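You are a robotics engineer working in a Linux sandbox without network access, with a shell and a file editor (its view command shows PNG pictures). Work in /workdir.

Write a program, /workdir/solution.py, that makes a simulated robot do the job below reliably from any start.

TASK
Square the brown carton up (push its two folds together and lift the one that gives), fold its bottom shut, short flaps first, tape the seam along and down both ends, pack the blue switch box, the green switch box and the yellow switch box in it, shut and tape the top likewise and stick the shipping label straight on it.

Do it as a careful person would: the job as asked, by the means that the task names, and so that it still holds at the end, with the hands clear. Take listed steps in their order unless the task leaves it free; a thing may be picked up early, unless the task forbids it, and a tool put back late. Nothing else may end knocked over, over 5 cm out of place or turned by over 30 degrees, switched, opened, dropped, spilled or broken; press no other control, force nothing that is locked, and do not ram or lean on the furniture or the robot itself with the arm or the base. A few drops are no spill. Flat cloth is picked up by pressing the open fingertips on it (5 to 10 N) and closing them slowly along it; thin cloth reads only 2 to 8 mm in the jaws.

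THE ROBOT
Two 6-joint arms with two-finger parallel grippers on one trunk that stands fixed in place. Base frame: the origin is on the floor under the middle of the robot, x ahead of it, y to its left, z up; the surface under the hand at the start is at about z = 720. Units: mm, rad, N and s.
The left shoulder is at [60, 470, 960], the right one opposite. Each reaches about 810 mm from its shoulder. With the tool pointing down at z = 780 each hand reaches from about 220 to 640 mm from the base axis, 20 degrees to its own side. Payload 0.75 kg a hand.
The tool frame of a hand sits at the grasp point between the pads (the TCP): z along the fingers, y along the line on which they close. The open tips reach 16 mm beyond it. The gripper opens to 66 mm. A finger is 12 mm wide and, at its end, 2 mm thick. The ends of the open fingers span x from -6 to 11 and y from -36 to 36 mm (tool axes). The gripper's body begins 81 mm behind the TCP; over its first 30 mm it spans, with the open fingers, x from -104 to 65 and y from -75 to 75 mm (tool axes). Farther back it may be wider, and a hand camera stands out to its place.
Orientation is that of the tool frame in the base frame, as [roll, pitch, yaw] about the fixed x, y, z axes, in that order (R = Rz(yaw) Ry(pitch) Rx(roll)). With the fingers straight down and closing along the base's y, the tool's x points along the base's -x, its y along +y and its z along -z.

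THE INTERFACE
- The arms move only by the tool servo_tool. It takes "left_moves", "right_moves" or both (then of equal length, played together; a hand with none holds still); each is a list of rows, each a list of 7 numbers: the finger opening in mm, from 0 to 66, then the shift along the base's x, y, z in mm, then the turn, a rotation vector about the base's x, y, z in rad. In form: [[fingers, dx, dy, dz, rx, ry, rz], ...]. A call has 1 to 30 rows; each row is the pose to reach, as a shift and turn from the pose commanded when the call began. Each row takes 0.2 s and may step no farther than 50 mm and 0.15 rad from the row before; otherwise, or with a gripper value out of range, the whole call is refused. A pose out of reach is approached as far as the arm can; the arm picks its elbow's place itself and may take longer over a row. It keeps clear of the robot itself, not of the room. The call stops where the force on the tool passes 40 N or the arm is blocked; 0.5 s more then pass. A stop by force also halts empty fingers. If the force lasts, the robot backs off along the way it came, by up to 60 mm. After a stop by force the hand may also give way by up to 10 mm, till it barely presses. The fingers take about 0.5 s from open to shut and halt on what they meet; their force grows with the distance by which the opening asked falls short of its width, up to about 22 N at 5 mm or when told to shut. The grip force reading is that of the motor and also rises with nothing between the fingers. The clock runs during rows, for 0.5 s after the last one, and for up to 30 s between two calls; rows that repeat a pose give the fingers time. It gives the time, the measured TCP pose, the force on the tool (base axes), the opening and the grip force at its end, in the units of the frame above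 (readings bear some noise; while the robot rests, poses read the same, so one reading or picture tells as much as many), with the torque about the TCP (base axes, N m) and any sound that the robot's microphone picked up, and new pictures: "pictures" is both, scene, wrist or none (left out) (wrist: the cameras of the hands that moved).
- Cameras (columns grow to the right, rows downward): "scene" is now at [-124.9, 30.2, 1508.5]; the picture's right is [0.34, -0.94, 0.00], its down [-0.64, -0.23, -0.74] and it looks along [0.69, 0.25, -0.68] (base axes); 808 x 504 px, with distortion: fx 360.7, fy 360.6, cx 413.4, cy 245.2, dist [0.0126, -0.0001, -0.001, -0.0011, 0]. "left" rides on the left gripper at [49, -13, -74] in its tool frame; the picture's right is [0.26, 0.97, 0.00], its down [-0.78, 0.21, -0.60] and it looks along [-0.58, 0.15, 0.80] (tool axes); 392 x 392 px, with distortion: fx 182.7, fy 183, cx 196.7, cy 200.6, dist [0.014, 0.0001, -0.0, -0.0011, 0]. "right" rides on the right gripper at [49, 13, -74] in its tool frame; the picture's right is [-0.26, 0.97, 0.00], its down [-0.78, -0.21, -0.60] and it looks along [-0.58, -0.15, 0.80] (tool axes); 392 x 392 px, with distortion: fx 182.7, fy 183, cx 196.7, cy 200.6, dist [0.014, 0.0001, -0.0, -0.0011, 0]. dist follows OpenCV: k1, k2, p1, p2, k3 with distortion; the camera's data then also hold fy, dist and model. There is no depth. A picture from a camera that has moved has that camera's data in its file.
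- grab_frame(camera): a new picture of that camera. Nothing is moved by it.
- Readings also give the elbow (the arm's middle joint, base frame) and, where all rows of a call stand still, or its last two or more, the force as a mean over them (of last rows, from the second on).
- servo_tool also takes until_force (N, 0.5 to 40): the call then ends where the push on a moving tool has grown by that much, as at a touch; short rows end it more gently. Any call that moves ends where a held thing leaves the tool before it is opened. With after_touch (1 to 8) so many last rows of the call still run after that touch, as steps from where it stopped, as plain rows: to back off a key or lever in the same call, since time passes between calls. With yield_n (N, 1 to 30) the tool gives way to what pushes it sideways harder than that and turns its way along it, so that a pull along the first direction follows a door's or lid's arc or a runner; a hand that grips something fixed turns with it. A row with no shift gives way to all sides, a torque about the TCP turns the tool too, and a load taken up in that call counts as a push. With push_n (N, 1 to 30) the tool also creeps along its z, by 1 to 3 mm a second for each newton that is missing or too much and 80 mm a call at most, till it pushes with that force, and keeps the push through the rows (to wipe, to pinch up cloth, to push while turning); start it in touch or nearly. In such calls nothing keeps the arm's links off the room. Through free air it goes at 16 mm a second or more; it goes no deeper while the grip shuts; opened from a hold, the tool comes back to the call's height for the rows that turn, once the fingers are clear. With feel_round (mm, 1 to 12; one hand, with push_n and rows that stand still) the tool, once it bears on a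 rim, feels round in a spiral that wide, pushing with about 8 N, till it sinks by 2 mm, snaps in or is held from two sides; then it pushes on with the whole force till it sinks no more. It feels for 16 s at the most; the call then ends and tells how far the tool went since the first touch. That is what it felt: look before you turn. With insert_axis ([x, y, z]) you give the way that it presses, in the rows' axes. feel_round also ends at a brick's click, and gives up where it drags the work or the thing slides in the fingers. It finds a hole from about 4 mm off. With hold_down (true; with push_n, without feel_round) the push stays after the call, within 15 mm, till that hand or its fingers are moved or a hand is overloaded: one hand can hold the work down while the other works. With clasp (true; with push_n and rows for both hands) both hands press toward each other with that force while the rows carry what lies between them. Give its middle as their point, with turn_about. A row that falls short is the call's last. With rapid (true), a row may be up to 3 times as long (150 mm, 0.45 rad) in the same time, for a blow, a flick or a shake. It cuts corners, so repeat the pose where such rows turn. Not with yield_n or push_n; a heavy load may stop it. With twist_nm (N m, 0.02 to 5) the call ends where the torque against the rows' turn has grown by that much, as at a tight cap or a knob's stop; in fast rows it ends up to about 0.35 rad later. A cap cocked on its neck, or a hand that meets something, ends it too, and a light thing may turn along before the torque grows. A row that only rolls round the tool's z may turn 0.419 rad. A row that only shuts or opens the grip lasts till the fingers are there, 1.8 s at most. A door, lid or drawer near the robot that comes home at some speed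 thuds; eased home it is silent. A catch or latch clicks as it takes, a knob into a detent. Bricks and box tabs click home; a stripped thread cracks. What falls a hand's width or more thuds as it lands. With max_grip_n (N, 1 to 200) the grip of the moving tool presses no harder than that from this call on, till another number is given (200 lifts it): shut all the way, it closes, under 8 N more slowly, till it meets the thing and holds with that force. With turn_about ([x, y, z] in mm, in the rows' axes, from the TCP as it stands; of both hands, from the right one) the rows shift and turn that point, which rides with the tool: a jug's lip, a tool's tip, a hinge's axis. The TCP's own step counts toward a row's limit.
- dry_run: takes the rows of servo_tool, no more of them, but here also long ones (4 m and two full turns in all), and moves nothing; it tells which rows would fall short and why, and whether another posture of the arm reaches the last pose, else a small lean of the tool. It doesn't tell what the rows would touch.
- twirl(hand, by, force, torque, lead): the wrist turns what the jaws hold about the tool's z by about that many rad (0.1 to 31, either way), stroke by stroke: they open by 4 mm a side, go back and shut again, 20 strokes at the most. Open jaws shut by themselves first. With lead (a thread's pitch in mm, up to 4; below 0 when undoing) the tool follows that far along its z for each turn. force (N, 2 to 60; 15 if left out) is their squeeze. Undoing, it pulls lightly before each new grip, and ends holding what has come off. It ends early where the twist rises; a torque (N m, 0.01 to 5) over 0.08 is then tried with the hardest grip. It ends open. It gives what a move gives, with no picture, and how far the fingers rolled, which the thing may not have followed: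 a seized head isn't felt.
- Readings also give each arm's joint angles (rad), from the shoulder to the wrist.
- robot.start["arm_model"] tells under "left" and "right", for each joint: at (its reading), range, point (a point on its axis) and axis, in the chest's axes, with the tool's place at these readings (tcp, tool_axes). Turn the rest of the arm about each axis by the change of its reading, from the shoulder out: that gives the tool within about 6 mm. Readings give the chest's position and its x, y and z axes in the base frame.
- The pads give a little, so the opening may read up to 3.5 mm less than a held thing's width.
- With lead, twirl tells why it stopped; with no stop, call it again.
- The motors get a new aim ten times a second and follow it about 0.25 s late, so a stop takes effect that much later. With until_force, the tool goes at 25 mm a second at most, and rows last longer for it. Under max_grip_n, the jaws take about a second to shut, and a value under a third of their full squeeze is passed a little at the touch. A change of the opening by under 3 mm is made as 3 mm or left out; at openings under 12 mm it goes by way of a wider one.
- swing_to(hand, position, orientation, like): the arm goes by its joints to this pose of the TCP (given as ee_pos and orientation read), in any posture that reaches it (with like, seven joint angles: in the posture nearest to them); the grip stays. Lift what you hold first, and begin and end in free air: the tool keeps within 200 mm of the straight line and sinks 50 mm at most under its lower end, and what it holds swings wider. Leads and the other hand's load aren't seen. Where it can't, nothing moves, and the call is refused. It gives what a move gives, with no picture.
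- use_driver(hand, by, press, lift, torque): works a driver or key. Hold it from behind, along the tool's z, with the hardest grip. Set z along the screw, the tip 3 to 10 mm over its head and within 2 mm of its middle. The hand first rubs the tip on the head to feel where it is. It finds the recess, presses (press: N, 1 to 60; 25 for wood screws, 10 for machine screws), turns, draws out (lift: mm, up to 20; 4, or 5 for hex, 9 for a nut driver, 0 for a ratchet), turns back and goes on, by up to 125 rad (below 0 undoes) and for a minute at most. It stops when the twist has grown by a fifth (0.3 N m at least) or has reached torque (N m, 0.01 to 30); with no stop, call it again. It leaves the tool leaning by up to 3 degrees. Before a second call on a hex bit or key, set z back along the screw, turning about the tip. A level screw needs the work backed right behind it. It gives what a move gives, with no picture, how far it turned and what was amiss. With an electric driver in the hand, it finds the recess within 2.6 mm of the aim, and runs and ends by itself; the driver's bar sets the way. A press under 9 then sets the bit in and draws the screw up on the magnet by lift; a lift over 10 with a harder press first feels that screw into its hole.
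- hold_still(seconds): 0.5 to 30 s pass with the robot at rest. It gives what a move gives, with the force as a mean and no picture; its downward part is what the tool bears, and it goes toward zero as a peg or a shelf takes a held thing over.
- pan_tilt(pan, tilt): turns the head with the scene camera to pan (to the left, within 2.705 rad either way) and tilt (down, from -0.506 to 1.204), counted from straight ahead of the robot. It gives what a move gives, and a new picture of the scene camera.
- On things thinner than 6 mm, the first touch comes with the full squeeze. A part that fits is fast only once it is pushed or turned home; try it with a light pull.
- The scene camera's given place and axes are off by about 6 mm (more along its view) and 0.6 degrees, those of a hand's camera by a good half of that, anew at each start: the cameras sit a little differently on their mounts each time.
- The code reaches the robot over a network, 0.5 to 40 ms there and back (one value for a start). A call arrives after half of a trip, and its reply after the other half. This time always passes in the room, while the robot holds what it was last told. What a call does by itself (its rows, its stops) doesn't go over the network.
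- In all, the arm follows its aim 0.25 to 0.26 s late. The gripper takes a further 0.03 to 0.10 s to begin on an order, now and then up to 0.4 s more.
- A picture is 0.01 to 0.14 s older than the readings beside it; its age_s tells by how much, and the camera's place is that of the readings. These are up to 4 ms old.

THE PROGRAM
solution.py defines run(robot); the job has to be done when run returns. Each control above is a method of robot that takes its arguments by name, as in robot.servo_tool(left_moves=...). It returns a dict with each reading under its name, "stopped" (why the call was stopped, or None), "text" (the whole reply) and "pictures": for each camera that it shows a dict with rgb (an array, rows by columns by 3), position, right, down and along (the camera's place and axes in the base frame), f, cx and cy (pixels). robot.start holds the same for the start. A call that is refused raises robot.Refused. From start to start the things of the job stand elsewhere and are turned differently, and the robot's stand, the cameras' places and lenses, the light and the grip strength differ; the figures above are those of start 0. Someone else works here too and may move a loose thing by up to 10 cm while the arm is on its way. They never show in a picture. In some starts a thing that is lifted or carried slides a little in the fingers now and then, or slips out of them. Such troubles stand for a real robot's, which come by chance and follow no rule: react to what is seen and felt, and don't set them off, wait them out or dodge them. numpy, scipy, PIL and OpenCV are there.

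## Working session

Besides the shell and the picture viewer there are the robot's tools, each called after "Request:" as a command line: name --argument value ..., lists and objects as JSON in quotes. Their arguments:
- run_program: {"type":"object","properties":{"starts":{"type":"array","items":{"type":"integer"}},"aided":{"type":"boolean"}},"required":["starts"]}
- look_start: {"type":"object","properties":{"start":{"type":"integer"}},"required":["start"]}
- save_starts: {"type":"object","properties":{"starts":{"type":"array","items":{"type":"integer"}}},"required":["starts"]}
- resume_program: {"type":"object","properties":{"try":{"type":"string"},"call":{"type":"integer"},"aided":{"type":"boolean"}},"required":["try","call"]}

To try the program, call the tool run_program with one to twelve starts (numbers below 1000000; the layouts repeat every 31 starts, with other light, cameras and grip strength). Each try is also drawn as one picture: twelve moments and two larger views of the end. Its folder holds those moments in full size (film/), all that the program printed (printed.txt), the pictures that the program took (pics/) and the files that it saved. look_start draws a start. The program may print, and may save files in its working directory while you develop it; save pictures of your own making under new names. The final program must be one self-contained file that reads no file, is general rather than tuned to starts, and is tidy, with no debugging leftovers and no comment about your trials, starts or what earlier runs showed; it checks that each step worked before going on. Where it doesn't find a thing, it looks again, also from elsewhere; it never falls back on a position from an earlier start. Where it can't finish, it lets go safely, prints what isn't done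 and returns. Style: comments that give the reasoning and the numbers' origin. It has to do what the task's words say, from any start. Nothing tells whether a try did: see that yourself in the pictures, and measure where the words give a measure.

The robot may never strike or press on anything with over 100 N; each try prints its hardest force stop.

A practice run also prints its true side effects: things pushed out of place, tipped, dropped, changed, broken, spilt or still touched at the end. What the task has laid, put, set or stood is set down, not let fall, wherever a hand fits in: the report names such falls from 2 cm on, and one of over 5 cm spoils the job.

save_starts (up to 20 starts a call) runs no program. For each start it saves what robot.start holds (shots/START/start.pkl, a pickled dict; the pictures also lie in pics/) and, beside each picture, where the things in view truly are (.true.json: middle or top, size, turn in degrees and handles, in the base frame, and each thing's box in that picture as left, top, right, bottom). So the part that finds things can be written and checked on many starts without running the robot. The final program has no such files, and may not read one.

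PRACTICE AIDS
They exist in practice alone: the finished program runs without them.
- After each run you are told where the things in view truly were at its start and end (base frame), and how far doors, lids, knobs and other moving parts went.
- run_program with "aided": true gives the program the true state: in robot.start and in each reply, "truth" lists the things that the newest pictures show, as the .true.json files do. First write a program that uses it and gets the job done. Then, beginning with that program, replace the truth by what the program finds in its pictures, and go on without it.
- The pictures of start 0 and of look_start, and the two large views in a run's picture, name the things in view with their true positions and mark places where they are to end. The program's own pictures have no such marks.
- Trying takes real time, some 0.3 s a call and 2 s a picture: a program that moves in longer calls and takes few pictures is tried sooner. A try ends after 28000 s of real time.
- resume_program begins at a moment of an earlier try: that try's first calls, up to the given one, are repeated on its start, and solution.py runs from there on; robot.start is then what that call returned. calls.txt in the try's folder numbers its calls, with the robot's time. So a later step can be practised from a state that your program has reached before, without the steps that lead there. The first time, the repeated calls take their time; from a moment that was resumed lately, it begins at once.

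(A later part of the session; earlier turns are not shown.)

```bash
cd /workdir; cat src/c_vision.py src/d_things.py
```

```text
# ----------------------------------------------------------------------------------------------
# Seeing.  Things are sets of blocks of known size; their outlines are fitted to colour edges.
# ----------------------------------------------------------------------------------------------
# Colour as (log R/G, log G/B), which shading hardly changes, and its spread over lights and cameras.
HUES = {"carton": ((0.22, 0.37), 0.13), "blue": ((-0.62, -0.68), 0.38), "green": ((-0.95, 0.62), 0.42),
        "yellow": ((0.22, 1.3), 0.5), "red": ((1.0, 0.12), 0.38), "roll": ((0.42, 0.72), 0.2)}


class Camera:
    """A picture and where it was taken from."""

    def __init__(self, picture, rig, name):
        self.name, self.rgb, self.maps = name, picture["rgb"], {}
        self.focal, self.centre = vec(picture["f"], picture["fy"]), vec(picture["cx"], picture["cy"])
        self.lens = np.array(picture["dist"], float)
        u, _, v = np.linalg.svd(np.column_stack([picture["right"], picture["down"], picture["along"]]))
        self.given = (np.array(picture["position"], float), u @ v)
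        if name == "scene":
            self.place(rig.head)
        else:
            arm = getattr(rig, name)
            self.joints = arm.read()
            self.in_tool = compose(invert(forward(name, self.joints)), self.given)
            self.place(arm.mount, arm.offset)

    def place(self, error, offset=None):
        """Put the camera where these errors of its mount and of the arm's joints have it."""
        p, R = self.given if offset is None else self.in_tool
        self.p, self.R = p + error[:3], from_rotvec(error[3:]) @ R
        if offset is not None:
            self.p, self.R = compose(forward(self.name, self.joints + offset), (self.p, self.R))
        return self

    def _distort(self, xy):
        x, y, (k1, k2, p1, p2, k3) = xy[..., 0], xy[..., 1], self.lens
        r2 = np.minimum(x * x + y * y, 9)
        gain = 1 + r2 * (k1 + r2 * (k2 + r2 * k3))
        return np.stack([x * gain + 2 * p1 * x * y + p2 * (r2 + 2 * x * x),
                         y * gain + 2 * p2 * x * y + p1 * (r2 + 2 * y * y)], -1)

    def project(self, points):
        local = (np.asarray(points, float) - self.p) @ self.R
        return self._distort(local[..., :2] / np.maximum(local[..., 2:], 1e-3)) * self.focal + self.centre

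    def rays(self, pixels):
        wanted = (np.asarray(pixels, float) - self.centre) / self.focal
        xy = wanted
        for _ in range(4):
            xy = xy + wanted - self._distort(xy)
        return np.concatenate([xy, np.ones_like(xy[..., :1])], -1) @ self.R.T

    def shows(self, pixels, rim=3):
        size = vec(*self.rgb.shape[1::-1])
        return ((pixels >= rim) & (pixels <= size - 1 - rim)).all(-1)

    def map(self, name):
        """Brightness ("light"), or how like a named colour each pixel is, from 0 to 1."""
        if name not in self.maps:
            if name == "light":
                result = self.rgb.max(2)
            elif name == "white":          # measured against the brightest patches in view
                light = cv2.GaussianBlur(self.rgb.min(2).astype(np.float32), (0, 0), 0.6)
                result = np.clip(light / np.percentile(light, 90), 0, 1.2)
            elif name == "votes":          # for brown or against; black, the robot in the way, has none
                result = (2 * np.clip(1.3 * self.map("carton"), 0, 1) - 1) * (self.map("light") > 80)
            elif name == "hue":
                logs = np.log(cv2.GaussianBlur(self.rgb.astype(np.float32), (0, 0), 0.6) + 8)
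                result = logs[..., :2] - logs[..., 1:]
            else:
                hue, spread = HUES[name]
                away = self.map("hue") - np.float32(hue)
                if name == "yellow":           # only too little blue sets it apart from brown
                    away = np.dstack([2.5 * away[..., 0], np.minimum(away[..., 1], 0)])
                result = np.clip(1.2 - np.linalg.norm(away, axis=-1) / (2 * spread), 0, 1)
            self.maps[name] = result.astype(np.float32)
        return self.maps[name]

    def sample(self, name, pixels):
        pixels = np.clip(pixels, -10, 2000).astype(np.float32)
        flat = pixels.ndim == 2
        values = cv2.remap(self.map(name), pixels[None] if flat else pixels, None, cv2.INTER_LINEAR)
        return values[0] if flat else values

    def at(self, name, points):
        return self.sample(name, self.project(points))


class Shape:
    """Blocks of one colour: centres, and axes as columns that are half a side long."""

    def __init__(self, colour, centres, axes):
        self.colour, self.centres, self.axes = colour, np.array(centres, float), np.array(axes, float)

    def posed(self, pose):
        return Shape(self.colour, pose[0] + self.centres @ pose[1].T, pose[1] @ self.axes)

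    def points(self, block, local):
        return self.centres[block] + np.einsum("nij,nj->ni", self.axes[block], local)

    def depth(self, origin, rays):
        """How far along each ray the shape is met; infinite where it is missed."""
        back = np.linalg.inv(self.axes)
        start = np.einsum("nij,nj->ni", back, origin - self.centres)
        way = np.einsum("nij,mj->mni", back, rays)
        way = np.where(np.abs(way) < 1e-12, 1e-12, way)
        a, b = (-1 - start) / way, (1 - start) / way
        enter, leave = np.minimum(a, b).max(-1), np.maximum(a, b).min(-1)
        return np.where((enter < leave) & (enter > 0), enter, np.inf).min(1)

    def distance(self, points):
        """From each point to the nearest block; below 0 inside it."""
        half = np.linalg.norm(self.axes, axis=1)
        local = np.einsum("nij,...ni->...nj", self.axes / half[:, None], points[..., None, :] - self.centres)
        beyond = np.abs(local) - half
        return (np.linalg.norm(np.maximum(beyond, 0), axis=-1) + np.minimum(beyond.max(-1), 0)).min(-1)

    def outline(self, camera, spacing=8.0):
        """Points of the outline in the picture: their block, place in it, pixel and outward normal."""
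        blocks, places, tangents = [], [], []
        eyes = np.linalg.solve(self.axes, (camera.p - self.centres)[..., None])[..., 0]
        for n, eye in enumerate(eyes):
            for k, i, j in ((0, 1, 2), (1, 2, 0), (2, 0, 1)):
                half = norm(self.axes[n][:, k])
                count = int(2 * half / spacing)
                for si, sj in ((1, 1), (1, -1), (-1, 1), (-1, -1)):
                    if count and (si * eye[i] > 1) != (sj * eye[j] > 1):
                        local = np.empty((count, 3))
                        local[:, k], local[:, i], local[:, j] = (np.arange(count) + 0.5) / count * 2 - 1, si, sj
                        blocks += [n] * count
                        places.append(local)
                        tangents.append(np.tile(self.axes[n][:, k] / half, (count, 1)))
        blocks, places = np.array(blocks), np.vstack(places)
        points = self.points(blocks, places)
        pixels = camera.project(points)
        normals = (camera.project(points + np.vstack(tangents)) - pixels)[:, ::-1] * (1, -1)
        inward = camera.project(points + 0.01 * (self.centres[blocks] - points)) - pixels
        normals *= (-np.sign((inward * normals).sum(1)) / (np.linalg.norm(normals, axis=1) + 1e-9))[:, None]
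        keep = ((points - camera.p) @ camera.R[:, 2] > 20) & camera.shows(pixels)
        for out in (0.15, 2.5):            # an edge with more of the shape just beyond it shows no contrast
            keep[keep] = np.isinf(self.depth(camera.p, camera.rays(pixels[keep] + out * normals[keep])))
        return blocks[keep], places[keep], pixels[keep], normals[keep]


def block(colour, size, centre=(0, 0, 0)):
    return Shape(colour, [centre], [np.diag(size) / 2])


def joined(*shapes):
    return Shape("all", np.vstack([s.centres for s in shapes]), np.vstack([s.axes for s in shapes]))


def find_edges(camera, colour, pixels, normals, reach):
    """Along each normal, where the colour ends.  Ends against black are the arms in the way."""
    steps = np.arange(-reach - 3, reach + 3.01, 0.5)
    line = pixels[:, None] + normals[:, None] * steps[None, :, None]
    light, shown = camera.sample("light", line), camera.shows(line, 0)
    kernel = np.float32([[0.4, 0.6, 0.8, 1, 1, 1, 0, -1, -1, -1, -0.8, -0.6, -0.4]]) / 4.8
    drop = cv2.filter2D(camera.sample(colour, line), -1, kernel)[:, 6:-6]
    drop = drop * shown[:, 12:] * shown[:, :-12]
    if colour != "red":            # the red parts of the gun are rimmed with black
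        drop = drop * (light[:, 12:] > np.maximum(0.5 * light[:, :-12], 45))
    steps = steps[6:-6]
    best = np.argmax(drop * (1 - 0.4 * (steps / reach) ** 2), 1)
    inner, row = np.clip(best, 1, len(steps) - 2), np.arange(len(best))
    a, b, c = drop[row, inner - 1], drop[row, inner], drop[row, inner + 1]
    fine = np.clip(0.5 * (a - c) / np.minimum(a - 2 * b + c, -1e-6), -1, 1)
    return steps[inner] + 0.5 * fine, (b > 0.25) & (best == inner) & (a > 0) & (c > 0)


class Fit:
    """Adjusts numbers till the outlines of scene(numbers), a list of (camera, shape), lie on the
    pictures' edges.  `spread` is how far each number may well be from `prior`."""

    def __init__(self, scene, start, spread, reaches=(16, 10, 6, 4, 3), prior=None, spacing=8.0):
        x, spread = np.array(start, float), np.array(spread, float)
        prior = x.copy() if prior is None else np.array(prior, float)
        for reach in reaches:
            matches, self.expected = [], 0
            for camera, shape in scene(x):
                blocks, places, pixels, normals = shape.outline(camera, spacing)
                if len(pixels):
                    self.expected += len(pixels)
                    away, found = find_edges(camera, shape.colour, pixels, normals, reach)
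                    pixels = pixels + normals * away[:, None]
                    blocks, places, pixels, normals = blocks[found], places[found], pixels[found], normals[found]
                matches.append((blocks, places, pixels, normals))

            def misses(numbers):
                return np.concatenate([((camera.project(shape.points(b, local)) - pixels) * normals).sum(1)
                                       for (camera, shape), (b, local, pixels, normals) in zip(scene(numbers), matches)])

            miss = misses(x)
            slope = np.stack([(misses(x + step * 1e-3) - miss) * 1e3 for step in np.diag(spread)], 1)
            scale, change = max(reach / 5, 0.6), np.zeros(len(x))
            for round_ in range(8):        # false matches fade out by their weights
                weight = (1 + ((miss + slope @ change) / (scale * (3 if round_ < 2 else 1.5))) ** 2) ** -2 / (2 * scale) ** 2
                normal = slope.T @ (slope * weight[:, None]) + np.eye(len(x))
                change = -np.linalg.solve(normal, slope.T @ (weight * miss) + (x - prior) / spread)
            x = x + change * spread
        self.x, self.matches = x, matches
        self.doubt = np.sqrt(np.diag(np.linalg.inv(normal))) * spread
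        self.misses = miss + slope @ change
        self.hits = int((np.abs(self.misses) < 1.2).sum())
        self.share = self.hits / max(self.expected, 1)
        scene(x)
# ----------------------------------------------------------------------------------------------
# The things of the job, with the sizes measured on them.  A place is (x, y, heading).
# ----------------------------------------------------------------------------------------------
LENGTH, WIDTH, FLAP, CARD = 220.0, 160.0, 80.0, 3.5    # the carton's inside, its flaps, its card
LONG_CREASE, SHORT_CREASE = 51.0, 47.0     # from half height; the long flaps close over the short
FOLDED, SQUARE = 2 * DEG, 90 * DEG         # the angle at a fold; a shut flap has turned by SQUARE too
FRONT, LEFT, BACK, RIGHT = range(4)
BOX = vec(115, 52, 46)
BOXES = ("blue", "green", "yellow")        # in the task's order
LABEL, FEEDER_TOP = vec(114, 76, 0.3), BENCH + 75


def on_bench(place, height=0.0):
    """The pose of a place at this height over the bench."""
    return vec(place[0], place[1], BENCH + height), rot_z(place[2])


class Carton:
    """The carton as last seen.  Its frame lies in its middle: x toward the right (short) wall, y
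    toward the back (long) wall, z toward the flaps to be shut next.  It is "lying" on its front
    wall, "inverted" on its open top flaps, or "upright" on its shut bottom.  Flap angles count
    inward from in line with the wall: the upper four, then the lower four."""

    def __init__(self, stance, place, corner=SQUARE, upper=(0, 0, 0, 0)):
        self.stance, self.place, self.corner = stance, np.array(place, float), corner
        self.flaps = np.r_[upper, [SQUARE * (stance == "upright")] * 4].astype(float)

    def changed(self, **values):
        other = Carton(self.stance, self.place)
        other.__dict__.update(self.__dict__, **values)
        return other

    @property
    def foot(self):
        """From its middle down to what it stands on, or will stand on."""
        return LONG_CREASE + (CARD / 2 if self.flaps[4] > SQUARE / 2 else FLAP)

    @property
    def pose(self):
        if self.stance == "lying":
            p, R = on_bench(self.place, CARD + WIDTH / 2 * np.sin(self.corner))
            return p, R @ rot_x(SQUARE)
        return on_bench(self.place, self.foot)

    def walls(self):
        """For each wall: its middle, direction, inward normal, half length and crease height."""
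        slant, normal = level(self.corner), level(self.corner - SQUARE)
        return [(middle - inward * CARD / 2, along, inward, half, crease) for middle, along, inward, half, crease in (
            (-WIDTH / 2 * slant, X, Y, LENGTH / 2, LONG_CREASE), (-LENGTH / 2 * X, slant, normal, WIDTH / 2, SHORT_CREASE),
            (WIDTH / 2 * slant, X, -Y, LENGTH / 2, LONG_CREASE), (LENGTH / 2 * X, slant, -normal, WIDTH / 2, SHORT_CREASE))]

    def shape(self, pose=None):
        """The four walls, then the eight flaps, which 6 mm slots keep apart."""
        walls = self.walls()
        centres = [middle for middle, *_ in walls]
        axes = [np.column_stack([along * half, Z * crease, inward * CARD / 2]) for _, along, inward, half, crease in walls]
        for n, angle in enumerate(self.flaps):
            (middle, along, inward, half, crease), end = walls[n % 4], Z * (1 if n < 4 else -1)
            out, face = end * np.cos(angle) + inward * np.sin(angle), inward * np.cos(angle) - end * np.sin(angle)
            centres.append(middle + end * crease + out * FLAP / 2)
            axes.append(np.column_stack([along * (half - 3), out * FLAP / 2, face * CARD / 2]))
        return Shape("carton", centres, axes).posed(pose or self.pose)

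    def at(self, x, y, height):
        """A point of the standing carton; the height counts from the upper long creases."""
        p, R = self.pose
        return p + R @ vec(x, y, LONG_CREASE + height)

    def on_flap(self, wall, degrees, radius, along=0.0, off=0.0):
        """A point so far off the outer face of an upper flap at this angle, and that face's normal."""
        (p, R), (middle, direction, inward, _, crease) = self.pose, self.walls()[wall]
        out = Z * np.cos(degrees * DEG) + inward * np.sin(degrees * DEG)
        face = Z * np.sin(degrees * DEG) - inward * np.cos(degrees * DEG)
        return p + R @ (middle + direction * along + Z * crease + out * radius + face * (CARD / 2 + off)), R @ face


def box_shape(colour, place, lift=0.0):
    """A box as far as its colour reaches in the pictures."""
    return block(colour, BOX - (3, 1.4, 0.3)).posed(on_bench(place, BOX[2] / 2 + lift))


def drum(colour, radius, height, centre, sides=16):
    """An upright cylinder, as blocks that make up a polygon."""
    half = np.diag([radius * 0.99, radius * np.tan(np.pi / sides), height / 2])
    return Shape(colour, [centre] * (sides // 2), [rot_z(2 * np.pi * k / sides) @ half for k in range(sides // 2)])


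# Tape gun frame: origin on the roll's axis, in the plane of the side that it lies on; x from the
# handle toward the roller, z along the roll's axis.
GUN = (block("red", (126, 19, 26), (-124, -26.3, 30)), drum("red", 36.2, 0.5, (0, 0, 55)), drum("roll", 53, 49, (0, 0, 28.5)))
GUN_BULK = joined(block("gun", (130, 24, 44), (-122, -27, 24)), drum("gun", 53, 58, (0, 0, 29), 8), block("gun", (90, 52, 58), (75, -48, 29)))
ROLLER, ROLLER_RADIUS = vec(106, -59, 28), 12.0

# The label's frame: its middle, x toward the feeder's back.  The feeder stands 26 mm behind it.
LABEL_SHAPE = block("white", LABEL, (0, 0, FEEDER_TOP - BENCH))
FEEDER_BULK = block("feeder", (122, 122, 75), (26, 0, 37.5))

# The robot's own table, and the nearest that the instruction board and the wall stand.
FURNITURE = joined(block("room", (800, 1600, 400), (-195, 0, 635)), block("room", (200, 760, 400), (820, -170, 900)),
                   block("room", (200, 3000, 1200), (1000, 0, 1000)))
BENCH_TOP = block("room", (1800, 3000, 200), (500, 0, BENCH - 100))
```

```bash
cd /workdir; cat src/e_find.py src/f_travel.py src/g_survey.py
```

```text
# ----------------------------------------------------------------------------------------------
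# Finding things anywhere on the bench: templates are slid over a view from straight above.
# ----------------------------------------------------------------------------------------------
AREA = ((120.0, 820.0), (-860.0, 560.0))       # x and y of all the bench that a hand can reach


def from_above(camera, name, height, cell):
    xs, ys = (np.arange(*span, cell) for span in AREA)
    return camera.at(name, np.stack([*np.meshgrid(xs, ys, indexing="ij"), np.full((len(xs), len(ys)), height)], -1))


def search(layers, template, radius, cell, angles):
    """Best (x, y, heading) and score.  template(u, v) gives a weight for each layer."""
    half = int(radius / cell)
    dx, dy = np.meshgrid(*[np.arange(-half, half + 1) * cell] * 2, indexing="ij")
    best = (-np.inf, None)
    for angle in angles:
        c, s = np.cos(angle), np.sin(angle)
        total = sum(cv2.filter2D(layer, -1, weights.astype(np.float32), borderType=cv2.BORDER_CONSTANT)
                    for layer, weights in zip(layers, template(c * dx + s * dy, c * dy - s * dx)))
        i, j = np.unravel_index(np.argmax(total), total.shape)
        if total[i, j] > best[0]:
            best = (float(total[i, j]), vec(AREA[0][0] + i * cell, AREA[1][0] + j * cell, angle))
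    return best[1], best[0]


def rectangle(u, v, length, width):
    return ((np.abs(u) < length / 2) & (np.abs(v) < width / 2)).astype(float)


def mean_of(mask):
    return mask / max(mask.sum(), 1)


def flat_shape(place):
    return Carton("lying", place, FOLDED).shape()


def find_flat_carton(camera):
    """The place of the folded carton, or None."""
    cell, length, width = 5.0, LENGTH + WIDTH, 2 * (LONG_CREASE + FLAP)

    def template(u, v):
        inside = rectangle(u, v, length, width)
        return [(2 * inside - rectangle(u, v, length + 40, width + 40)) / inside.sum()]

    middle, score = search([from_above(camera, "votes", BENCH + 10, cell)], template, 265, cell, np.arange(0, 180, 3) * DEG)
    if score < 0.5:
        return None
    fits = []
    for angle in (middle[2], middle[2] - np.pi):
        place = Fit(lambda x: [(camera, flat_shape(x))], vec(*middle[:2], angle), (10, 10, 0.05), (8, 5, 3)).x
        # The dark slots between the flaps lie 30 mm off the middle, and tell one end from the other.
        p, R = on_bench(place, 12)
        ys = np.r_[-125:-55:4, 55:125:4]
        light = camera.at("light", p + np.array([[(x, y, 0) for y in ys] for x in np.arange(-46.0, -13)]) @ R.T).mean(1)
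        fits.append((light.min() / np.median(light), place))
    return min(fits, key=lambda f: f[0])[1]


def find_box(camera, colour, lift=0.0):
    """The place of a switch box so high over the bench, or None: a coloured top with a pale label."""
    cell, top = 3.0, BENCH + lift + BOX[2]
    coloured = from_above(camera, colour, top, cell)
    light = from_above(camera, "light", top, cell)
    pale = (np.linalg.norm(from_above(camera, "hue", top, cell) - 0.05, axis=-1) < 0.3) & (light > 90)

    def template(u, v):
        face, label = rectangle(u, v, BOX[0], BOX[1]), rectangle(u, v, 80, 40)
        ends = face * (np.abs(u) > 42)
        round_ = rectangle(u, v, BOX[0] + 40, BOX[1] + 40) - rectangle(u, v, BOX[0] + 8, BOX[1] + 8)
        return [mean_of(ends) + 0.4 * mean_of(face - label - ends > 0) - 0.6 * mean_of(label) - 0.8 * mean_of(round_),
                0.3 * mean_of(label) - 0.3 * mean_of(ends)]

    place, score = search([coloured, pale.astype(np.float32)], template, 95, cell, np.arange(0, 180, 6) * DEG)
    if score < 0.45:
        return None
    return Fit(lambda x: [(camera, box_shape(colour, x, lift))], place, (6, 6, 0.08), (4, 3, 3), spacing=5).x


def find_gun(camera):
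    """The place of the tape gun on the bench, or None: a red core, and a red handle lower down."""
    cell = 4.0

    def template(u, v):
        radius, handle = np.hypot(u, v), rectangle(u + 125, v + 27, 110, 20)
        return [0.5 * mean_of(radius < 34) - 0.3 * mean_of((radius > 44) & (radius < 60)),
                0.5 * mean_of(handle) - 0.3 * mean_of(rectangle(u + 125, v + 27, 110, 70) - handle)]

    layers = [from_above(camera, "red", BENCH + height, cell) for height in (53, 34)]
    place, score = search(layers, template, 200, cell, np.arange(0, 360, 6) * DEG)
    if score < 0.45:
        return None
    return Fit(lambda x: [(camera, part.posed(on_bench(x))) for part in GUN], place, (6, 6, 0.06), (5, 4, 3), spacing=5).x


def find_label(camera):
    """The place of the label on its black feeder, or None.  The feeder hands it toward the robot."""
    cell = 3.0
    light, white = (from_above(camera, name, FEEDER_TOP, cell) for name in ("light", "white"))
    black = np.clip(3 - 4.5 * light / np.median(light), 0, 1)

    def template(u, v):
        label = rectangle(u, v, *LABEL[:2])
        feeder = rectangle(u - 15, v, 140, 114) * (1 - rectangle(u, v, *LABEL[:2] + 8))
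        return [0.5 * mean_of(label), mean_of(feeder) - 0.7 * mean_of(label)]

    place, score = search([white, black], template, 110, cell, np.arange(-80, 81, 5) * DEG)
    if score < 0.8:
        return None
    return Fit(lambda x: [(camera, LABEL_SHAPE.posed(on_bench(x)))], place, (5, 5, 0.06), (3, 3, 2), spacing=4).x


def find_thing(camera, name):
    return find_gun(camera) if name == "gun" else find_label(camera) if name == "label" else find_box(camera, name)


def filled(camera, shape):
    """The share of the outline that has the shape's colour just inside, where the black robot does not hide it."""
    _, _, pixels, normals = shape.outline(camera, 4)
    inside = pixels[:, None] - normals[:, None] * vec(2, 4, 6)[:, None]
    inside = inside[(camera.sample("light", inside) > 55).all(1)] if len(pixels) else ()
    return float((camera.sample(shape.colour, inside) > 0.35).any(1).mean()) if len(inside) > 8 else 0.0


def bulk_of(name, place):
    return box_shape(name, place) if name in BOXES else (GUN_BULK if name == "gun" else FEEDER_BULK).posed(on_bench(place))


# ----------------------------------------------------------------------------------------------
# Finding the opened carton again near where it should be.
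# ----------------------------------------------------------------------------------------------
def agreement(camera, shape, shifts=np.zeros((1, 3))):
    """For each shift of the shape, from -1 to 1: is it brown inside its outline, and not outside?"""
    blocks, places, pixels, normals = shape.outline(camera, 12)
    if len(pixels) < 10:
        return np.full(len(shifts), -1.0)
    edge = camera.project(shape.points(blocks, places) + shifts[:, None])
    return sum(camera.sample("votes", edge - way * normals) - camera.sample("votes", edge + way * normals)
               for way in (3, 9)).mean(1) / 4


def refit(cameras, carton, corner=0.0, flaps=0.0, place=(10, 10, 0.08), reaches=(9, 6, 4, 3)):
    """The carton fitted to pictures, and the fit; the arguments tell how far its numbers may be off."""
    def state(x):
        return carton.changed(place=x[:3], corner=x[3], flaps=x[4:])

    start = np.r_[carton.place, carton.corner, carton.flaps]
    spread = np.r_[place, corner, np.broadcast_to(flaps, 8)]
    free = np.eye(len(start))[spread > 0]

    def scene(x):
        shape = state(start + x @ free).shape()
        return [(camera, shape) for camera in cameras]

    fit = Fit(scene, np.zeros(len(free)), spread[spread > 0], reaches, spacing=6)
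    return state(start + fit.x @ free), fit


def find_carton(camera, carton, corners=None, flaps=0.0, within=130.0, turn=40):
    """The carton, looked for within so many mm and degrees of where it was, or None.  `corners`
    are the corner angles to try, if that angle is unknown."""
    steps = np.arange(-within, within + 1, 13.0)
    shifts = np.array([(x, y, 0) for x in steps for y in steps])
    guesses = []
    for corner in corners or [carton.corner]:
        for angle in np.arange(-turn, turn + 1, 8) * DEG:
            guess = carton.changed(place=carton.place + angle * Z, corner=corner)
            scores = agreement(camera, guess.shape(), shifts)
            guesses.append((scores.max(), guess.changed(place=guess.place + shifts[scores.argmax()])))
    best = [guess for _, guess in sorted(guesses, key=lambda g: -g[0])[:4]]
    found, fit = max((refit([camera], guess, 0.2 * bool(corners), flaps) for guess in best), key=lambda f: f[1].share)
    found.share = fit.share
    return found if fit.share > 0.6 else None
# ----------------------------------------------------------------------------------------------
# Getting about without touching anything.  An arm is a set of balls.
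# ----------------------------------------------------------------------------------------------
PARKED = vec(-0.35, -0.45, 1.95, 0, 1.45, 0)       # drawn back and turned out, off the head's view
MARGIN = 25.0                                      # a swinging arm is up to 15 mm off its way
# Tool x, y, z and radius, from side views of a hand: wrist, motor, mount, rail, camera.
HAND_BALLS = np.array([(0, 0, -195, 42), (0, 0, -155, 42), (-12, 0, -115, 40), (-55, 0, -128, 26), (-90, 0, -122, 36),
                       *[(0, y, -87, 27) for y in (-58, -30, 0, 30, 58)], (52, 0, -87, 22)], float)
FINGER_BALLS = np.array([(3, 0, 11, 6), (1, 5, -3, 11), (-1, 10, -22, 17), (-12, 15, -50, 20), (12, 15, -50, 20)], float)


def moved(balls, pose):
    return np.column_stack([pose[0] + balls[:, :3] @ pose[1].T, balls[:, 3]])


def placed(balls, *places):
    return np.vstack([moved(balls, on_bench(place)) for place in places])


def hand_balls(pose, opening, held=()):
    finger = FINGER_BALLS + (0, opening / 2, 0, 0)
    return moved(np.vstack([HAND_BALLS, finger, finger * (1, -1, 1, 1), *held]), pose)


def arm_balls(arm, q, opening=None):
    p, R, points, _ = chain(arm.side, q)
    forearm = np.column_stack([np.linspace(points[2], points[3], 6)[:5], np.full(5, 45)])
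    return np.vstack([hand_balls((p, R), arm.opening if opening is None else opening, arm.held), forearm])


def clearance(balls, shape):
    return float((shape.distance(balls[:, :3]) - balls[:, 3]).min())


def gap_between(a, b):
    return float((np.linalg.norm(a[:, None, :3] - b[None, :, :3], axis=-1) - a[:, None, 3] - b[None, :, 3]).min())


def hand_at(point, R, opening=None, local=TIP):
    """The pose, and opening if any, that brings this point of the tool to that point."""
    pose = (np.asarray(point, float) - R @ local, R)
    return pose if opening is None else (*pose, opening)


def raised(pose, by):
    """The pose shifted by a vector, or upward by a number."""
    return (pose[0] + (by * Z if np.isscalar(by) else by), *pose[1:])


def route(arm, goal, obstacles):
    """Postures that lead to the goal by clear swings: the shortest way through a few that lie
    above its two ends, or that have the arm drawn up."""
    other = next(a for a in arm.rig.arms if a is not arm)
    other_balls = arm_balls(other, other.goal)

    def room(q):
        balls = arm_balls(arm, q)
        return min(clearance(balls, obstacles), gap_between(balls, other_balls))

    nodes = [arm.goal, goal]
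    for end in (arm.goal, goal):
        p, R = forward(arm.side, end)
        inward = -level(heading(p - shoulder(arm.side)))
        shifts = (70 * Z, 150 * Z, 150 * Z + 100 * inward, 260 * Z + 100 * inward, 40 * Z - 80 * R[:, 2])
        nodes += [inverse(arm.side, p + shift, R, end) for shift in shifts]
        nodes += [np.r_[waist, bent, end[3:]] for waist in (end[0], 0.0) for bent in ((-0.35, 1.45), (-0.2, 0.9))]
    within = [np.clip(q, JOINT_LOW + 0.1, JOINT_HIGH - 0.1) for q in nodes[2:] + [PARKED] if q is not None]
    nodes = nodes[:2] + [q for q in within if room(q) > MARGIN]
    # An end that is itself close to something may be left or reached that closely.
    needs = [min(room(q), MARGIN) - 3 for q in nodes[:2]] + [MARGIN - 3] * (len(nodes) - 2)
    queue, done = [(0.0, [0])], set()
    while queue:
        cost, way = heapq.heappop(queue)
        if way[-1] in done:
            continue
        if len(way) > 1:
            a, b = nodes[way[-2]], nodes[way[-1]]
            count = 2 + int(np.abs((b - a) * (2, 2, 1.5, 1, 1, 0.7)).max() / 0.08)
            if any(room(a + (b - a) * k / count) < min(MARGIN - 3, needs[way[-2]] + 3 * k - 3, needs[way[-1]] + 3 * (count - k) - 3)
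                   for k in range(1, count)):
                continue
        if way[-1] == 1:
            return [nodes[n] for n in way[1:]]
        done.add(way[-1])
        for n, q in enumerate(nodes):
            if n not in done:
                heapq.heappush(queue, (cost + 0.3 + norm((q - nodes[way[-1]]) * (2, 2, 1.5, 1, 1, 0.7)), way + [n]))
    raise Failed(f"the {arm.side} arm finds no clear way")


def travel(arm, goal, obstacles):
    """Swing to these joint angles round everything in the way."""
    for _ in range(3):
        if np.abs(goal - arm.goal).max() < 1e-3:
            return
        for q in route(arm, goal, obstacles):
            # Through a straight wrist the robot may come out in the other posture; resync mends that.
            if not arm.rig.swing({arm: q}) or np.abs(arm.read() + arm.offset - q).max() > 0.3:
                arm.rig.resync(arm)
                break
    if np.abs(goal - arm.goal).max() > 1e-3:
        raise Failed(f"the {arm.side} arm is blocked")
# ----------------------------------------------------------------------------------------------
# The survey.  The hands are up to 6 degrees and 2 cm from where they read, so each first looks at
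# the carton and the boxes from all sides; the errors are those that make all pictures agree.
# ----------------------------------------------------------------------------------------------
HEAD = {"pan": -0.15, "tilt": 0.9}                 # shows all of the bench that the hands reach
# Azimuth from the shoulder's, dip, roll and distance: a set in which no two errors look alike.
VIEWS = ((-50, 50, -80, 440), (50, 70, 80, 340), (-25, 90, 80, 340), (50, 110, 80, 340),
         (25, 110, 0, 260), (-50, 110, -80, 340), (50, 70, 40, 440), (-25, 70, -80, 340))
VIEW_SPOT = {"left": vec(400, 70, BENCH), "right": vec(410, -170, BENCH)}
CAMERA_AT, CAMERA_ALONG = vec(49, 0, -74), vec(-0.58, 0, 0.81)
FINGER_ENDS = np.array([[(x, y, TIP[2]) for x in (-3, 8.5)] for y in (-OPEN / 2, OPEN / 2)])      # their corners
JOINT_SPREAD = vec(1.5, 0.7, 0.7, 2.5, 1.5, 2.5) * DEG
HEAD_SPREAD = np.r_[[6.0] * 3, [0.5 * DEG] * 3]


def viewing(spot, R, distance):
    """The pose with this rotation whose camera looks at the spot."""
    return spot - R @ (CAMERA_AT + distance * CAMERA_ALONG), R


def find_parts(camera):
    places = {colour: find_box(camera, colour) for colour in BOXES}
    places["carton"] = find_flat_carton(camera)
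    return {name: place for name, place in places.items() if place is not None}


def part_shape(name, place):
    return flat_shape(place) if name == "carton" else box_shape(name, place)


def take_views(rig, arm):
    spot, s, views = VIEW_SPOT[arm.side], SIDE[arm.side], []
    for azimuth, dip, roll, distance in VIEWS:
        R = aim(heading(spot - shoulder(arm.side)) / DEG + s * azimuth, dip, s * roll)
        rig.swing({arm: inverse(arm.side, *viewing(spot, R, distance))}, rest=1)
        views.append(rig.look(arm.side))
    rig.swing({arm: PARKED})
    return views


def find_mount(cameras):
    """What is known of a hand's errors before the things are looked at, and how surely.  Where its
    camera sits shows in the open fingers' ends, which alone are dark in all its pictures."""
    light = np.percentile([camera.map("light") for camera in cameras], 85, axis=0).astype(np.float32)
    dark = cv2.resize(cv2.GaussianBlur(light, (0, 0), 0.5), None, fx=4, fy=4) < 0.5 * np.median(light)
    dark = (np.argwhere(cv2.morphologyEx(dark.astype(np.uint8), cv2.MORPH_OPEN, np.ones((7, 7))))[:, ::-1] + 0.5) / 4 - 0.5
    camera, given = cameras[0], np.mean([camera.in_tool[0] for camera in cameras], 0)

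    def ends(shift):
        camera.p, camera.R = given + shift, camera.in_tool[1]
        return camera.project(FINGER_ENDS)

    # Each finger is measured by how far it reaches in directions from inward to forward.
    expected = ends(np.zeros(3)).mean(1)
    across = heading(expected[1] - expected[0])
    ways = [np.array([level(inward + s * turn * DEG)[:2] for turn in (0, 20, 40, 60)]).T for inward, s in ((across, -1), (across + np.pi, 1))]
    fingers = [dark[np.linalg.norm(dark - end, axis=1) < 50] for end in expected]
    shift, spread = np.zeros(3), 4.0
    if min(map(len, fingers)):
        reaches = [(finger @ way).max(0) for finger, way in zip(fingers, ways)]
        fit = least_squares(lambda x: np.ravel([(end @ way).max(0) for end, way in zip(ends(x), ways)]) - np.ravel(reaches), shift)
        say('   mount',fit.x,round(np.abs(fit.fun).max(),1))
        if np.abs(fit.fun).max() < 2:
            shift, spread = fit.x, 0.4
    return np.r_[np.zeros(6), shift, np.zeros(3)], np.r_[JOINT_SPREAD, [spread] * 3, [0.3 * DEG] * 3]


def calibrate(rig, scene, views, places):
    """Fit the cameras' and joints' errors together with the places of the things."""
    shapes = [part_shape(*item) for item in places.items()]
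    priors, spreads = zip(*(find_mount(views[side]) for side in SIDE))
    errors = [Fit(lambda x: [(camera.place(x[6:], x[:6]), shape) for camera in views[side] for shape in shapes],
                  prior, spread, (40, 28, 20, 14, 10), spacing=14).x for side, prior, spread in zip(SIDE, priors, spreads)]

    def everything(x):
        cameras = [scene.place(x[:6])] + [camera.place(x[at + 6:at + 12], x[at:at + 6])
                                          for side, at in (("left", 6), ("right", 18)) for camera in views[side]]
        shapes = [part_shape(name, place) for name, place in zip(places, x[30:].reshape(-1, 3))]
        return [(camera, shape) for camera in cameras for shape in shapes]

    seen = np.concatenate(list(places.values()))
    fit = Fit(everything, np.concatenate([np.zeros(6), *errors, seen]), np.concatenate([HEAD_SPREAD, *spreads, [30, 30, 0.1] * len(places)]),
              (12, 8, 6, 4, 3), prior=np.concatenate([np.zeros(6), *priors, seen]))
    rig.head = fit.x[:6]
    for arm, error in zip(rig.arms, (fit.x[6:18], fit.x[18:30])):
        arm.goal = arm.goal - arm.offset + error[:6]
        arm.offset, arm.mount = error[:6], error[6:]
    return fit, dict(zip(places, fit.x[30:].reshape(-1, 3)))


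def survey(rig):
    for arm in rig.arms:
        rig.resync(arm)
    rig.swing({arm: PARKED for arm in rig.arms})
    rig.call("pan_tilt", **HEAD)
    after = find_parts(rig.look())
    for _ in range(3):
        before, views = after, {arm.side: take_views(rig, arm) for arm in rig.arms}
        scene = rig.look()
        after = find_parts(scene)
        # Only what lay still all the while is of use.
        still = {name: place for name, place in after.items()
                 if name in before and norm(place[:2] - before[name][:2]) < 3}
        if "carton" in still:
            fit, places = calibrate(rig, scene, views, still)
            if fit.share > 0.4:
                say("   survey",round(fit.share,2),fit.x[6:12]/DEG,fit.x[18:24]/DEG)
                return places
    raise Failed("the hands' cameras could not be matched with the head's")
```

```bash
cd /workdir; cat src/h_job.py src/i_square.py src/j_shut.py
```

```text
# ----------------------------------------------------------------------------------------------
# The state of the job, and what all its steps need.
# ----------------------------------------------------------------------------------------------
# Where the carton stands to be shut and taped: both hands reach all of it, each from its own end.
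WORK = vec(420, -200, -70 * DEG)
AMPLE = 10.0       # mm of room that count as enough on a straight move


class Job:
    def __init__(self, rig):
        self.rig, self.left, self.right = rig, rig.left, rig.right
        self.carton = None
        self.places = {}                   # of the boxes, the "gun" and the "label", while on the bench
        self.gun_home = None

    def shapes(self, *left_out):
        """The loose things."""
        shapes = [bulk_of(name, place) for name, place in self.places.items() if name not in left_out]
        return shapes + ([] if "carton" in left_out else [self.carton.shape()])

    def things(self, *left_out):
        """All that an arm has to keep clear of."""
        return joined(FURNITURE, *self.shapes(*left_out), *([] if "bench" in left_out else [BENCH_TOP]))

    def park(self, *arms):
        for arm in arms or (self.right, self.left):
            travel(arm, PARKED, self.things())

    def merit(self, arm, path, obstacles, first=0):
        """The room round the arm on this path, in mm, or that left in the joints if it is scarcer."""
        joints = arm.plan(path)[1]
        if joints <= 0:
            return -np.inf
        postures = [inverse(arm.side, *pose[:2]) for pose in path]
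        balls = np.vstack([arm_balls(arm, q, *pose[2:]) for q, pose in zip(postures[first:], path[first:])])
        bend = min(q[4] for q in postures)                 # a straight wrist may flip over
        return min(80 * joints, 50 * bend, clearance(balls, obstacles))

    def best(self, arm, paths, *left_out):
        """The first of these paths that has ample room, or else the roomiest."""
        obstacles, merits = self.things(*left_out), []
        for path in paths:
            merits.append(self.merit(arm, path, obstacles))
            if merits[-1] > AMPLE:
                break
        return paths[int(np.argmax(merits))]

    def begin(self, paths):
        """Bring each hand to the first pose of its path, in a posture that suits all of it."""
        postures = {arm: arm.plan(path) for arm, path in paths.items()}
        for arm, (q, room) in postures.items():
            if room < 0:
                raise Failed(f"the {arm.side} hand cannot reach its work")
        for arm, (q, _) in postures.items():
            travel(arm, q, self.things())
            if len(paths[arm][0]) > 2 and paths[arm][0][2] != arm.opening:
                self.rig.grip(arm, paths[arm][0][2])

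    def move(self, paths, speed=150.0, **options):
        """A move in which nothing should stop the hands."""
        if not self.rig.move(paths, speed, **options):
            raise Jammed(f"a hand was stopped: {self.rig.reading['stopped']}")

    def back_off(self, arm, by, speed=120.0):
        self.move({arm: [raised(arm.target, by)]}, speed)

    def let_go(self, arm, opening=OPEN):
        arm.unload()
        self.rig.grip(arm, opening, rest=1)

    def withdraw(self, *arms):
        """After a mishap: get each hand away from what it is at, upward or backward as there is room."""
        obstacles = self.things()
        for arm in arms or (self.right, self.left):
            if np.abs(arm.goal - PARKED).max() < 0.01:
                continue
            if not arm.load:
                self.let_go(arm, max(arm.opening, min(arm.width + 14, OPEN)))
            back = -arm.target[1][:, 2]
            paths = [[arm.target] + [raised(arm.target, k * way) for k in (0.3, 0.6, 1)]
                     for way in (150 * Z, 90 * back + 40 * Z, 70 * Z, 50 * back)]
            path = max(paths, key=lambda p: sum(self.merit(arm, [p[0], pose], obstacles, 1) for pose in p[1:]))
            if arm.plan(path)[1] > 0:
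                self.rig.move({arm: path[1:]}, 80)
            self.rig.resync(arm)

    def note(self, name, place):
        """A thing was not where it was thought to be, but here; None if that is not known."""
        self.places.pop(name, None)
        if place is not None:
            self.places[name] = place

    def look_round(self, *arms):
        """With the arms out of the way, bring the places of the loose things up to date."""
        self.park(*arms)
        camera, carton = self.rig.look(), self.carton.shape()

        def hidden(name, place):           # partly behind the carton, a thing seems to lie elsewhere
            shape = bulk_of(name, place)
            return (carton.depth(camera.p, shape.points(*shape.outline(camera, 25)[:2]) - camera.p) < 1).mean() > 0.15

        for name, known in self.places.items():
            place = find_thing(camera, name)
            if place is not None and not (hidden(name, known) and hidden(name, place)):
                self.places[name] = place
        return camera

    def search(self, name, *arms):
        """The place of a loose thing: as the head sees it, or else one of these hands from over the bench."""
        self.park(*arms)
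        place = find_thing(self.rig.look(), name)
        for arm, spot in ((self.right, (450, -480)), (self.left, (450, 170)), (self.right, (620, -280)), (self.left, (580, 0))):
            if place is None and arm in (arms or self.rig.arms):
                spot = vec(*spot, BENCH)
                self.begin({arm: [viewing(spot, aim(heading(spot - shoulder(arm.side)) / DEG, 105), 400)]})
                place = find_thing(self.rig.look(arm.side), name)
                self.park(arm)
        if place is None:
            raise Failed(f"the {name} is not to be found")
        return place

    def find_carton(self, **unknown):
        """Look for the carton as it should now be, first with the arms where they are."""
        for attempt in range(3):
            if attempt:
                self.park()
            if attempt == 2:
                unknown.update(within=220.0, turn=88)
            found = find_carton(self.rig.look(), self.carton, **unknown)
            if found:
                self.carton = found
                return found
        raise Failed("the carton is not to be seen as it should be")

    def carton_stayed(self):
        """With the hands about to touch it: is the carton still where it was seen?"""
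        found, fit = refit([self.rig.look()], self.carton)
        return fit.share > 0.25 and norm((found.place - self.carton.place) * (1, 1, 130)) < 6


def together(*stages):
    """Paths for both hands from stages that each give a pose for both."""
    return {arm: [stage[arm] for stage in stages] for arm in stages[0]}
# ----------------------------------------------------------------------------------------------
# Squaring the carton up, and standing it on its top flaps.
# ----------------------------------------------------------------------------------------------
# With the camera underneath, these edges of the fingertips lead and hang lowest; tool frame.
TIP_LEADING, TIP_LOWEST = vec(-3, 0, 16), vec(8.5, 0, 16)
# The push has a lever of only 3 mm on the flat carton, and loses it unless the leading edges bite
# each fold between its two layers.  The left hand's does so when it rests on the bench.  The right
# hand's has 2 mm to spare either way, and tries these heights over the layers' parting in turn.
BITES = (-0.8, -2.0, 0.4, -0.8, -3.0, 1.4)
# The creases spring back by two fifths, so the carton is pushed to their stop at 135.  For that its left
# fold is lifted, or the left wall would lean on the hand.  Each stage: corner angle, tilt of the
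# front wall, its shift toward the right, dips of the left and the right hand, and the push in N.
FLAT, AJAR = (2, 0, 0, 73, 73), (10, 0, 0, 73, 73)
PARTING = ((*FLAT, 10), (*AJAR, 10), (*AJAR, 16), (*AJAR, 22))
OPENING = ((25, 0, 0, 73, 78, 11), (45, 0, 0, 70, 86, 7), (65, 0, 25, 64, 90, 5), (82, 0, 55, 52, 90, 4),
           (100, 15, 65, 46, 90, 4), (120, 35, 70, 45, 84, 4), (135, 50, 70, 45, 76, 4))
EASING = ((115, 26, 70, 44, 84, 2), (100, 8, 70, 43, 88, 2), (92, 0, 70, 43, 88, 2))
CORNERS = [angle * DEG for angle in (2, 25, 50, 70, 90)]       # to try in looking how far it has opened


def fold_hands(job, place, corner, tilt, shift, left_dip, right_dip, gap=0.0, bite=0.0):
    """Open hands at the two folds of a carton that lay flat at this place; angles in degrees."""
    along = level(place[2])
    pivot = on_bench(place, CARD)[0] + along * ((LENGTH - WIDTH) / 2 + shift)     # the front wall's right end
    left = pivot - LENGTH * (along * np.cos(tilt * DEG) - Z * np.sin(tilt * DEG))
    right = pivot + WIDTH * (along * np.cos((corner - tilt) * DEG) + Z * np.sin((corner - tilt) * DEG))
    p, R = hand_at(left - along * (gap + 2), aim(place[2] / DEG, left_dip), local=TIP_LEADING)
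    p[2] = left[2] - (1.5 if corner > 50 or gap else 3) - (R @ TIP_LOWEST)[2]
    return {job.left: (p, R, OPEN),
            job.right: hand_at(right + along * gap + bite * Z, aim(place[2] / DEG + 180, right_dip), OPEN, TIP_LEADING)}


def stage_at(corner):
    """The stage, without its push, at which the hands meet a carton that is open so far."""
    return (corner, 0, 0, *(np.interp(corner, [0] + [s[0] for s in OPENING], [73] + [s[n] for s in OPENING]) for n in (3, 4)))


def fold_stages(job, place, corner=FLAT[0]):
    """All the poses of squaring up, from above the folds on."""
    beside = fold_hands(job, place, *stage_at(corner), gap=10)
    return [{arm: raised(pose, 70) for arm, pose in beside.items()}, beside] \
        + [fold_hands(job, place, *stage[:5]) for stage in OPENING + EASING if stage[0] > corner]


def square_up(job, bite):
    """True if the carton now stands open.  An earlier try may have left it part of the way."""
    left, right, corner = job.left, job.right, max(job.carton.corner / DEG, FLAT[0])
    along = level(job.carton.place[2])
    place = job.carton.place + WIDTH / 2 * (1 - np.cos(corner * DEG)) * along
    job.begin(together(*fold_stages(job, place, corner)))
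    if not job.carton_stayed():
        return False
    left.point = right.point = TIP_LEADING
    for gap, speed in ((10, 80), (3, 30)):
        job.move(together(fold_hands(job, place, *stage_at(corner), gap, bite)), speed)

    def squeeze(*stage):
        """False if the hands ran on, as they do once a fold has slipped by, or fell short.  From
        half open on the push is too light to tell."""
        hands, newtons = fold_hands(job, place, *stage[:5], bite=bite), stage[5]
        way = unit(hands[right][0] - hands[left][0])
        job.move(together(hands), 60, rest=int(stage[0] < 30), push={left: newtons * way - 2.5 * Z * (stage[0] < 50), right: -newtons * way})
        ran_on = sum(SIDE[arm.side] * (arm.pose[0] - arm.target[0]) @ way for arm in hands)
        say('   squeeze',round(stage[0]),stage[5],round(ran_on,1),*[round((a.pose[0]+a.pose[1]@TIP_LEADING)[2]-BENCH,1) for a in hands])
        return -12 < ran_on < 5 + 0.7 * newtons or stage[0] > 50

    squeeze(*stage_at(corner), 3)
    # The right fold is the one that gives: lifted a little, the folded walls part under the push.
    held = all(squeeze(*stage) for stage in PARTING * bool(corner < 8) + tuple(s for s in OPENING if s[0] > corner))
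    if held:
        job.rig.call("hold_still", seconds=15)     # card creeps while it is held
        for stage in EASING:
            squeeze(*stage)
        job.carton = Carton("lying", place + along * (EASING[-1][2] - WIDTH / 2 * (1 - np.cos(80 * DEG))), 80 * DEG)
    elif sum(SIDE[arm.side] * (arm.pose[0] - arm.target[0]) @ along for arm in (left, right)) < 0:
        squeeze(*stage_at(corner), 5)              # it has not parted, and is laid down again
    job.move({left: [raised(left.target, by) for by in (5 * Z - 10 * along, 70 * Z - 25 * along)],
              right: [raised(right.target, by) for by in (4 * Z + (50 if held else 10) * along, 60 * Z + 80 * along)]}, 80)
    left.point = right.point = TIP
    job.park()
    job.find_carton(corners=CORNERS, within=80.0, turn=16)
    return job.carton.corner > 60 * DEG


UPPER_FLAPS = np.r_[[0.1] * 4, [0] * 4]


def hoist_hand(carton, edge, turn, bend, lift, roll):
    """The hand that pinches the back wall's free flap, bent outward by `bend`, with the carton
    turned so far from lying to standing (both in degrees) about the front top flap's edge, and
    that edge so high over the given place."""
    p, R = on_bench(edge, lift)
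    R = R @ rot_x(SQUARE - turn * DEG)
    crease = p + R @ vec(0, WIDTH * np.sin(carton.corner) + 1.5 * CARD, LONG_CREASE + carton.foot)
    R = R @ rot_x(-bend * DEG)
    return hand_at(crease + R[:, 2] * 48, R @ aim(90, 90, roll), 0.0)


def stand_up(job, stance):
    arm, carton = job.right, job.carton
    goal = vec(*WORK[:2], carton.place[2] + wrap(WORK[2] - carton.place[2], np.pi))
    here = carton.place + carton.foot * level(carton.place[2] + SQUARE)
    there = goal - (WIDTH / 2 * np.sin(carton.corner) + CARD) * level(goal[2] + SQUARE)
    # Dragged sideways the carton would fold up again, so it is carried, and then turned about its
    # edge, which does not slide.  The flap is bent at first to keep the hand off the robot's
    # table, and later so that its spring turns the hanging carton ahead of that arc.
    stages = ((here, 0, 35, 0), (here, 16, 19, 0), (here, 32, 3, 25), (there, 52, 30, 15),
              (there, 70, 15, 3), (there, 90, 0, 0))
    outward, paths = carton.pose[1][:, 2], []
    for roll in (-90, 90):
        hoist = [hoist_hand(carton, *stage, roll) for stage in stages]
        # The lower finger goes in under the level flap, and lifts it as the fingers shut.
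        paths.append([(*raised(hoist[0], out * outward - down * Z)[:2], opening)
                      for out, down, opening in ((100, 22, OPEN), (0, 22, OPEN), (0, 10, 25))] + hoist)
    path = max(paths, key=lambda poses: arm.plan(poses)[1])
    job.begin({arm: path})
    if not job.carton_stayed():
        return
    job.move({arm: path[1:2]}, 80)
    job.move({arm: path[2:4]}, 25, rest=2)
    say('   pinch',arm.width)
    job.move({arm: path[4:]}, 90)
    say('   pinch',arm.width)
    job.carton = carton.changed(stance=stance, place=goal)
    job.rig.grip(arm, 30, rest=1)
    job.back_off(arm, 70)
# ----------------------------------------------------------------------------------------------
# Shutting the four upper flaps.  They spring back, and a long one jams on a short one that is not
# within 4 degrees of shut, so one hand always holds what is shut while the other folds on.
# ----------------------------------------------------------------------------------------------
SKEW = 18      # degrees off the carton's length for the left hand, whose wrist would else be straight
HOLD = 13.0    # N with which it holds the flaps down: they spring with about 8, and one fingertip would sink in at 14


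def hook(carton, wall, angle, radius, along, off=0.0):
    """The right hand, upright and open astride a flap, whose outer finger draws that flap in."""
    point = carton.on_flap(wall, max(angle, 0), radius, along, off)[0]
    if angle < 0:                          # a flap that leans out meets the pad with its edge
        edge, face = carton.on_flap(wall, angle, FLAP, along)
        point = edge + off * level(heading(face)) - (FLAP - radius) * Z
    outer = -1 if wall == RIGHT else 1     # so turned, the hand's bulky back is away from the other hand
    return hand_at(point, aim(carton.place[2] / DEG + 90 * (wall == RIGHT), 90), OPEN, vec(3, outer * OPEN / 2, 16))


def poke(carton, angle, off=0.0):
    """The left hand, shut, with its tip on the left flap."""
    R = aim(carton.place[2] / DEG + SKEW, np.interp(angle, (0, 90), (3, 33)))
    return hand_at(carton.on_flap(LEFT, angle, 52, 0, off)[0], R, 0.0, TIP_LOWEST)


def nip(carton, angle, opening, depth=36.0):
    """The left hand astride the front flap's left edge, turned with that flap."""
    point = carton.on_flap(FRONT, angle, 46 + 0.18 * (36 - depth), depth + 3 - LENGTH / 2, -CARD / 2)[0]
    return hand_at(point, carton.pose[1] @ rot_x(-angle * DEG) @ aim(0, 10), opening)


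def holding(carton, x, y, height=0.0):
    """The left hand, open, with its tips on the shut flaps; it comes from the back, out of the tape's way."""
    return hand_at(carton.at(x, y, CARD / 2 + height), aim(carton.place[2] / DEG - 28, 29), OPEN, TIP_LOWEST)


def fold_short_flaps(job):
    carton, left, right = job.carton, job.left, job.right
    start = {wall: carton.flaps[wall] / DEG for wall in (LEFT, RIGHT)}
    approach = [{left: poke(carton, start[LEFT], 40), right: raised(hook(carton, RIGHT, start[RIGHT], 68, 28, 14), 60)},
                {left: poke(carton, start[LEFT], 12), right: hook(carton, RIGHT, start[RIGHT], 68, 28, 14)},
                {left: poke(carton, start[LEFT]), right: hook(carton, RIGHT, start[RIGHT], 68, 28)}]
    # The two pushes cancel, so the light carton stays put.  The left flap leads at the end, to
    # come under the right hand's idle finger; the open fingers just span the gap between the flaps.
    angles = [(a, a, 68) for a in range(int(max(start.values())) + 14, 40, 14)] + [(50, 45, 68), (70, 60, 69), (86, 75, 70), (92, 90, 72)]
    stages = [{left: poke(carton, a), right: hook(carton, RIGHT, b, radius, 28)} for a, b, radius in angles]
    paths = together(*approach, *stages)
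    job.begin({left: paths[left] + [nip(carton, a, 0) for a in (0, 60)] + [holding(carton, -68, 0)], right: paths[right]})
    if not job.carton_stayed():
        return False
    job.move(together(*approach[1:]), 60)
    for stage, (a, b, radius) in zip(stages, angles):
        job.move(together(stage), 50, push={left: -4.3 * carton.on_flap(LEFT, a, 0)[1], right: -4.3 * carton.on_flap(RIGHT, b, 0)[1]})
    job.move({right: [hook(carton, RIGHT, 90, 78.7, 28), raised(hook(carton, RIGHT, 90, 78.7, 28), -11)]}, 25, push={right: -5 * Z}, rest=1)
    job.carton = carton.changed(corner=SQUARE, flaps=carton.flaps * (1, 0, 1, 0, 1, 1, 1, 1) + SQUARE * vec(0, 1, 0, 1, 0, 0, 0, 0))
    return True


def fold_long_flaps(job):
    left, right = job.left, job.right
    carton, fit = refit([job.rig.look()], job.carton)
    along, inward = carton.pose[1].T[:2]
    start = carton.flaps[FRONT] / DEG
    job.move({left: [raised(left.target, 15 * Z - 20 * along), raised(poke(carton, 90), 45 * Z - 80 * along),
                     nip(carton, start, 36, -25), nip(carton, start, 36)]}, 120)
    job.rig.grip(left, 0, rest=2)
    for a, newtons in ((20, 3), (40, 5), (60, 8)):
        job.move({left: [nip(carton, a, 0)]}, 60, push={left: -newtons * Z})

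    start = carton.flaps[BACK] / DEG
    beside = hook(carton, BACK, start, 70, -10, 14)
    job.move({right: [raised(right.target, 40), raised(right.target, 125), raised(beside, 45), beside, hook(carton, BACK, start, 70, -10)]}, 150)
    for a in np.linspace(start, 46, 4)[1:]:
        push = -6.5 * carton.on_flap(BACK, a, 0)[1]
        job.move({right: [hook(carton, BACK, a, 70, -10)], left: [left.target]}, 50,
                 push={right: push, left: -0.7 * (push @ inward) * inward - 8 * Z})
    astride = hook(carton, BACK, 90, 48.7, -10)
    job.move({right: [raised(astride, 28)], left: [left.target]}, 50, push={right: -9 * Z, left: -4 * Z})
    job.move({left: [nip(carton, 60, 14)]}, rest=1)
    job.move({left: [nip(carton, 60, 14, -25)]}, 80)
    job.move({right: [astride]}, 30, push={right: -11 * Z}, rest=1)
    job.move({left: [holding(carton, -95, 0, 25), holding(carton, -68, 0, 6)]}, 120)
    job.move({left: [holding(carton, -68, 0)]}, 30, push={left: -HOLD * Z}, rest=1)
    job.carton = carton.changed(flaps=np.r_[[SQUARE] * 4, carton.flaps[4:]])
    job.back_off(right, 70)
```

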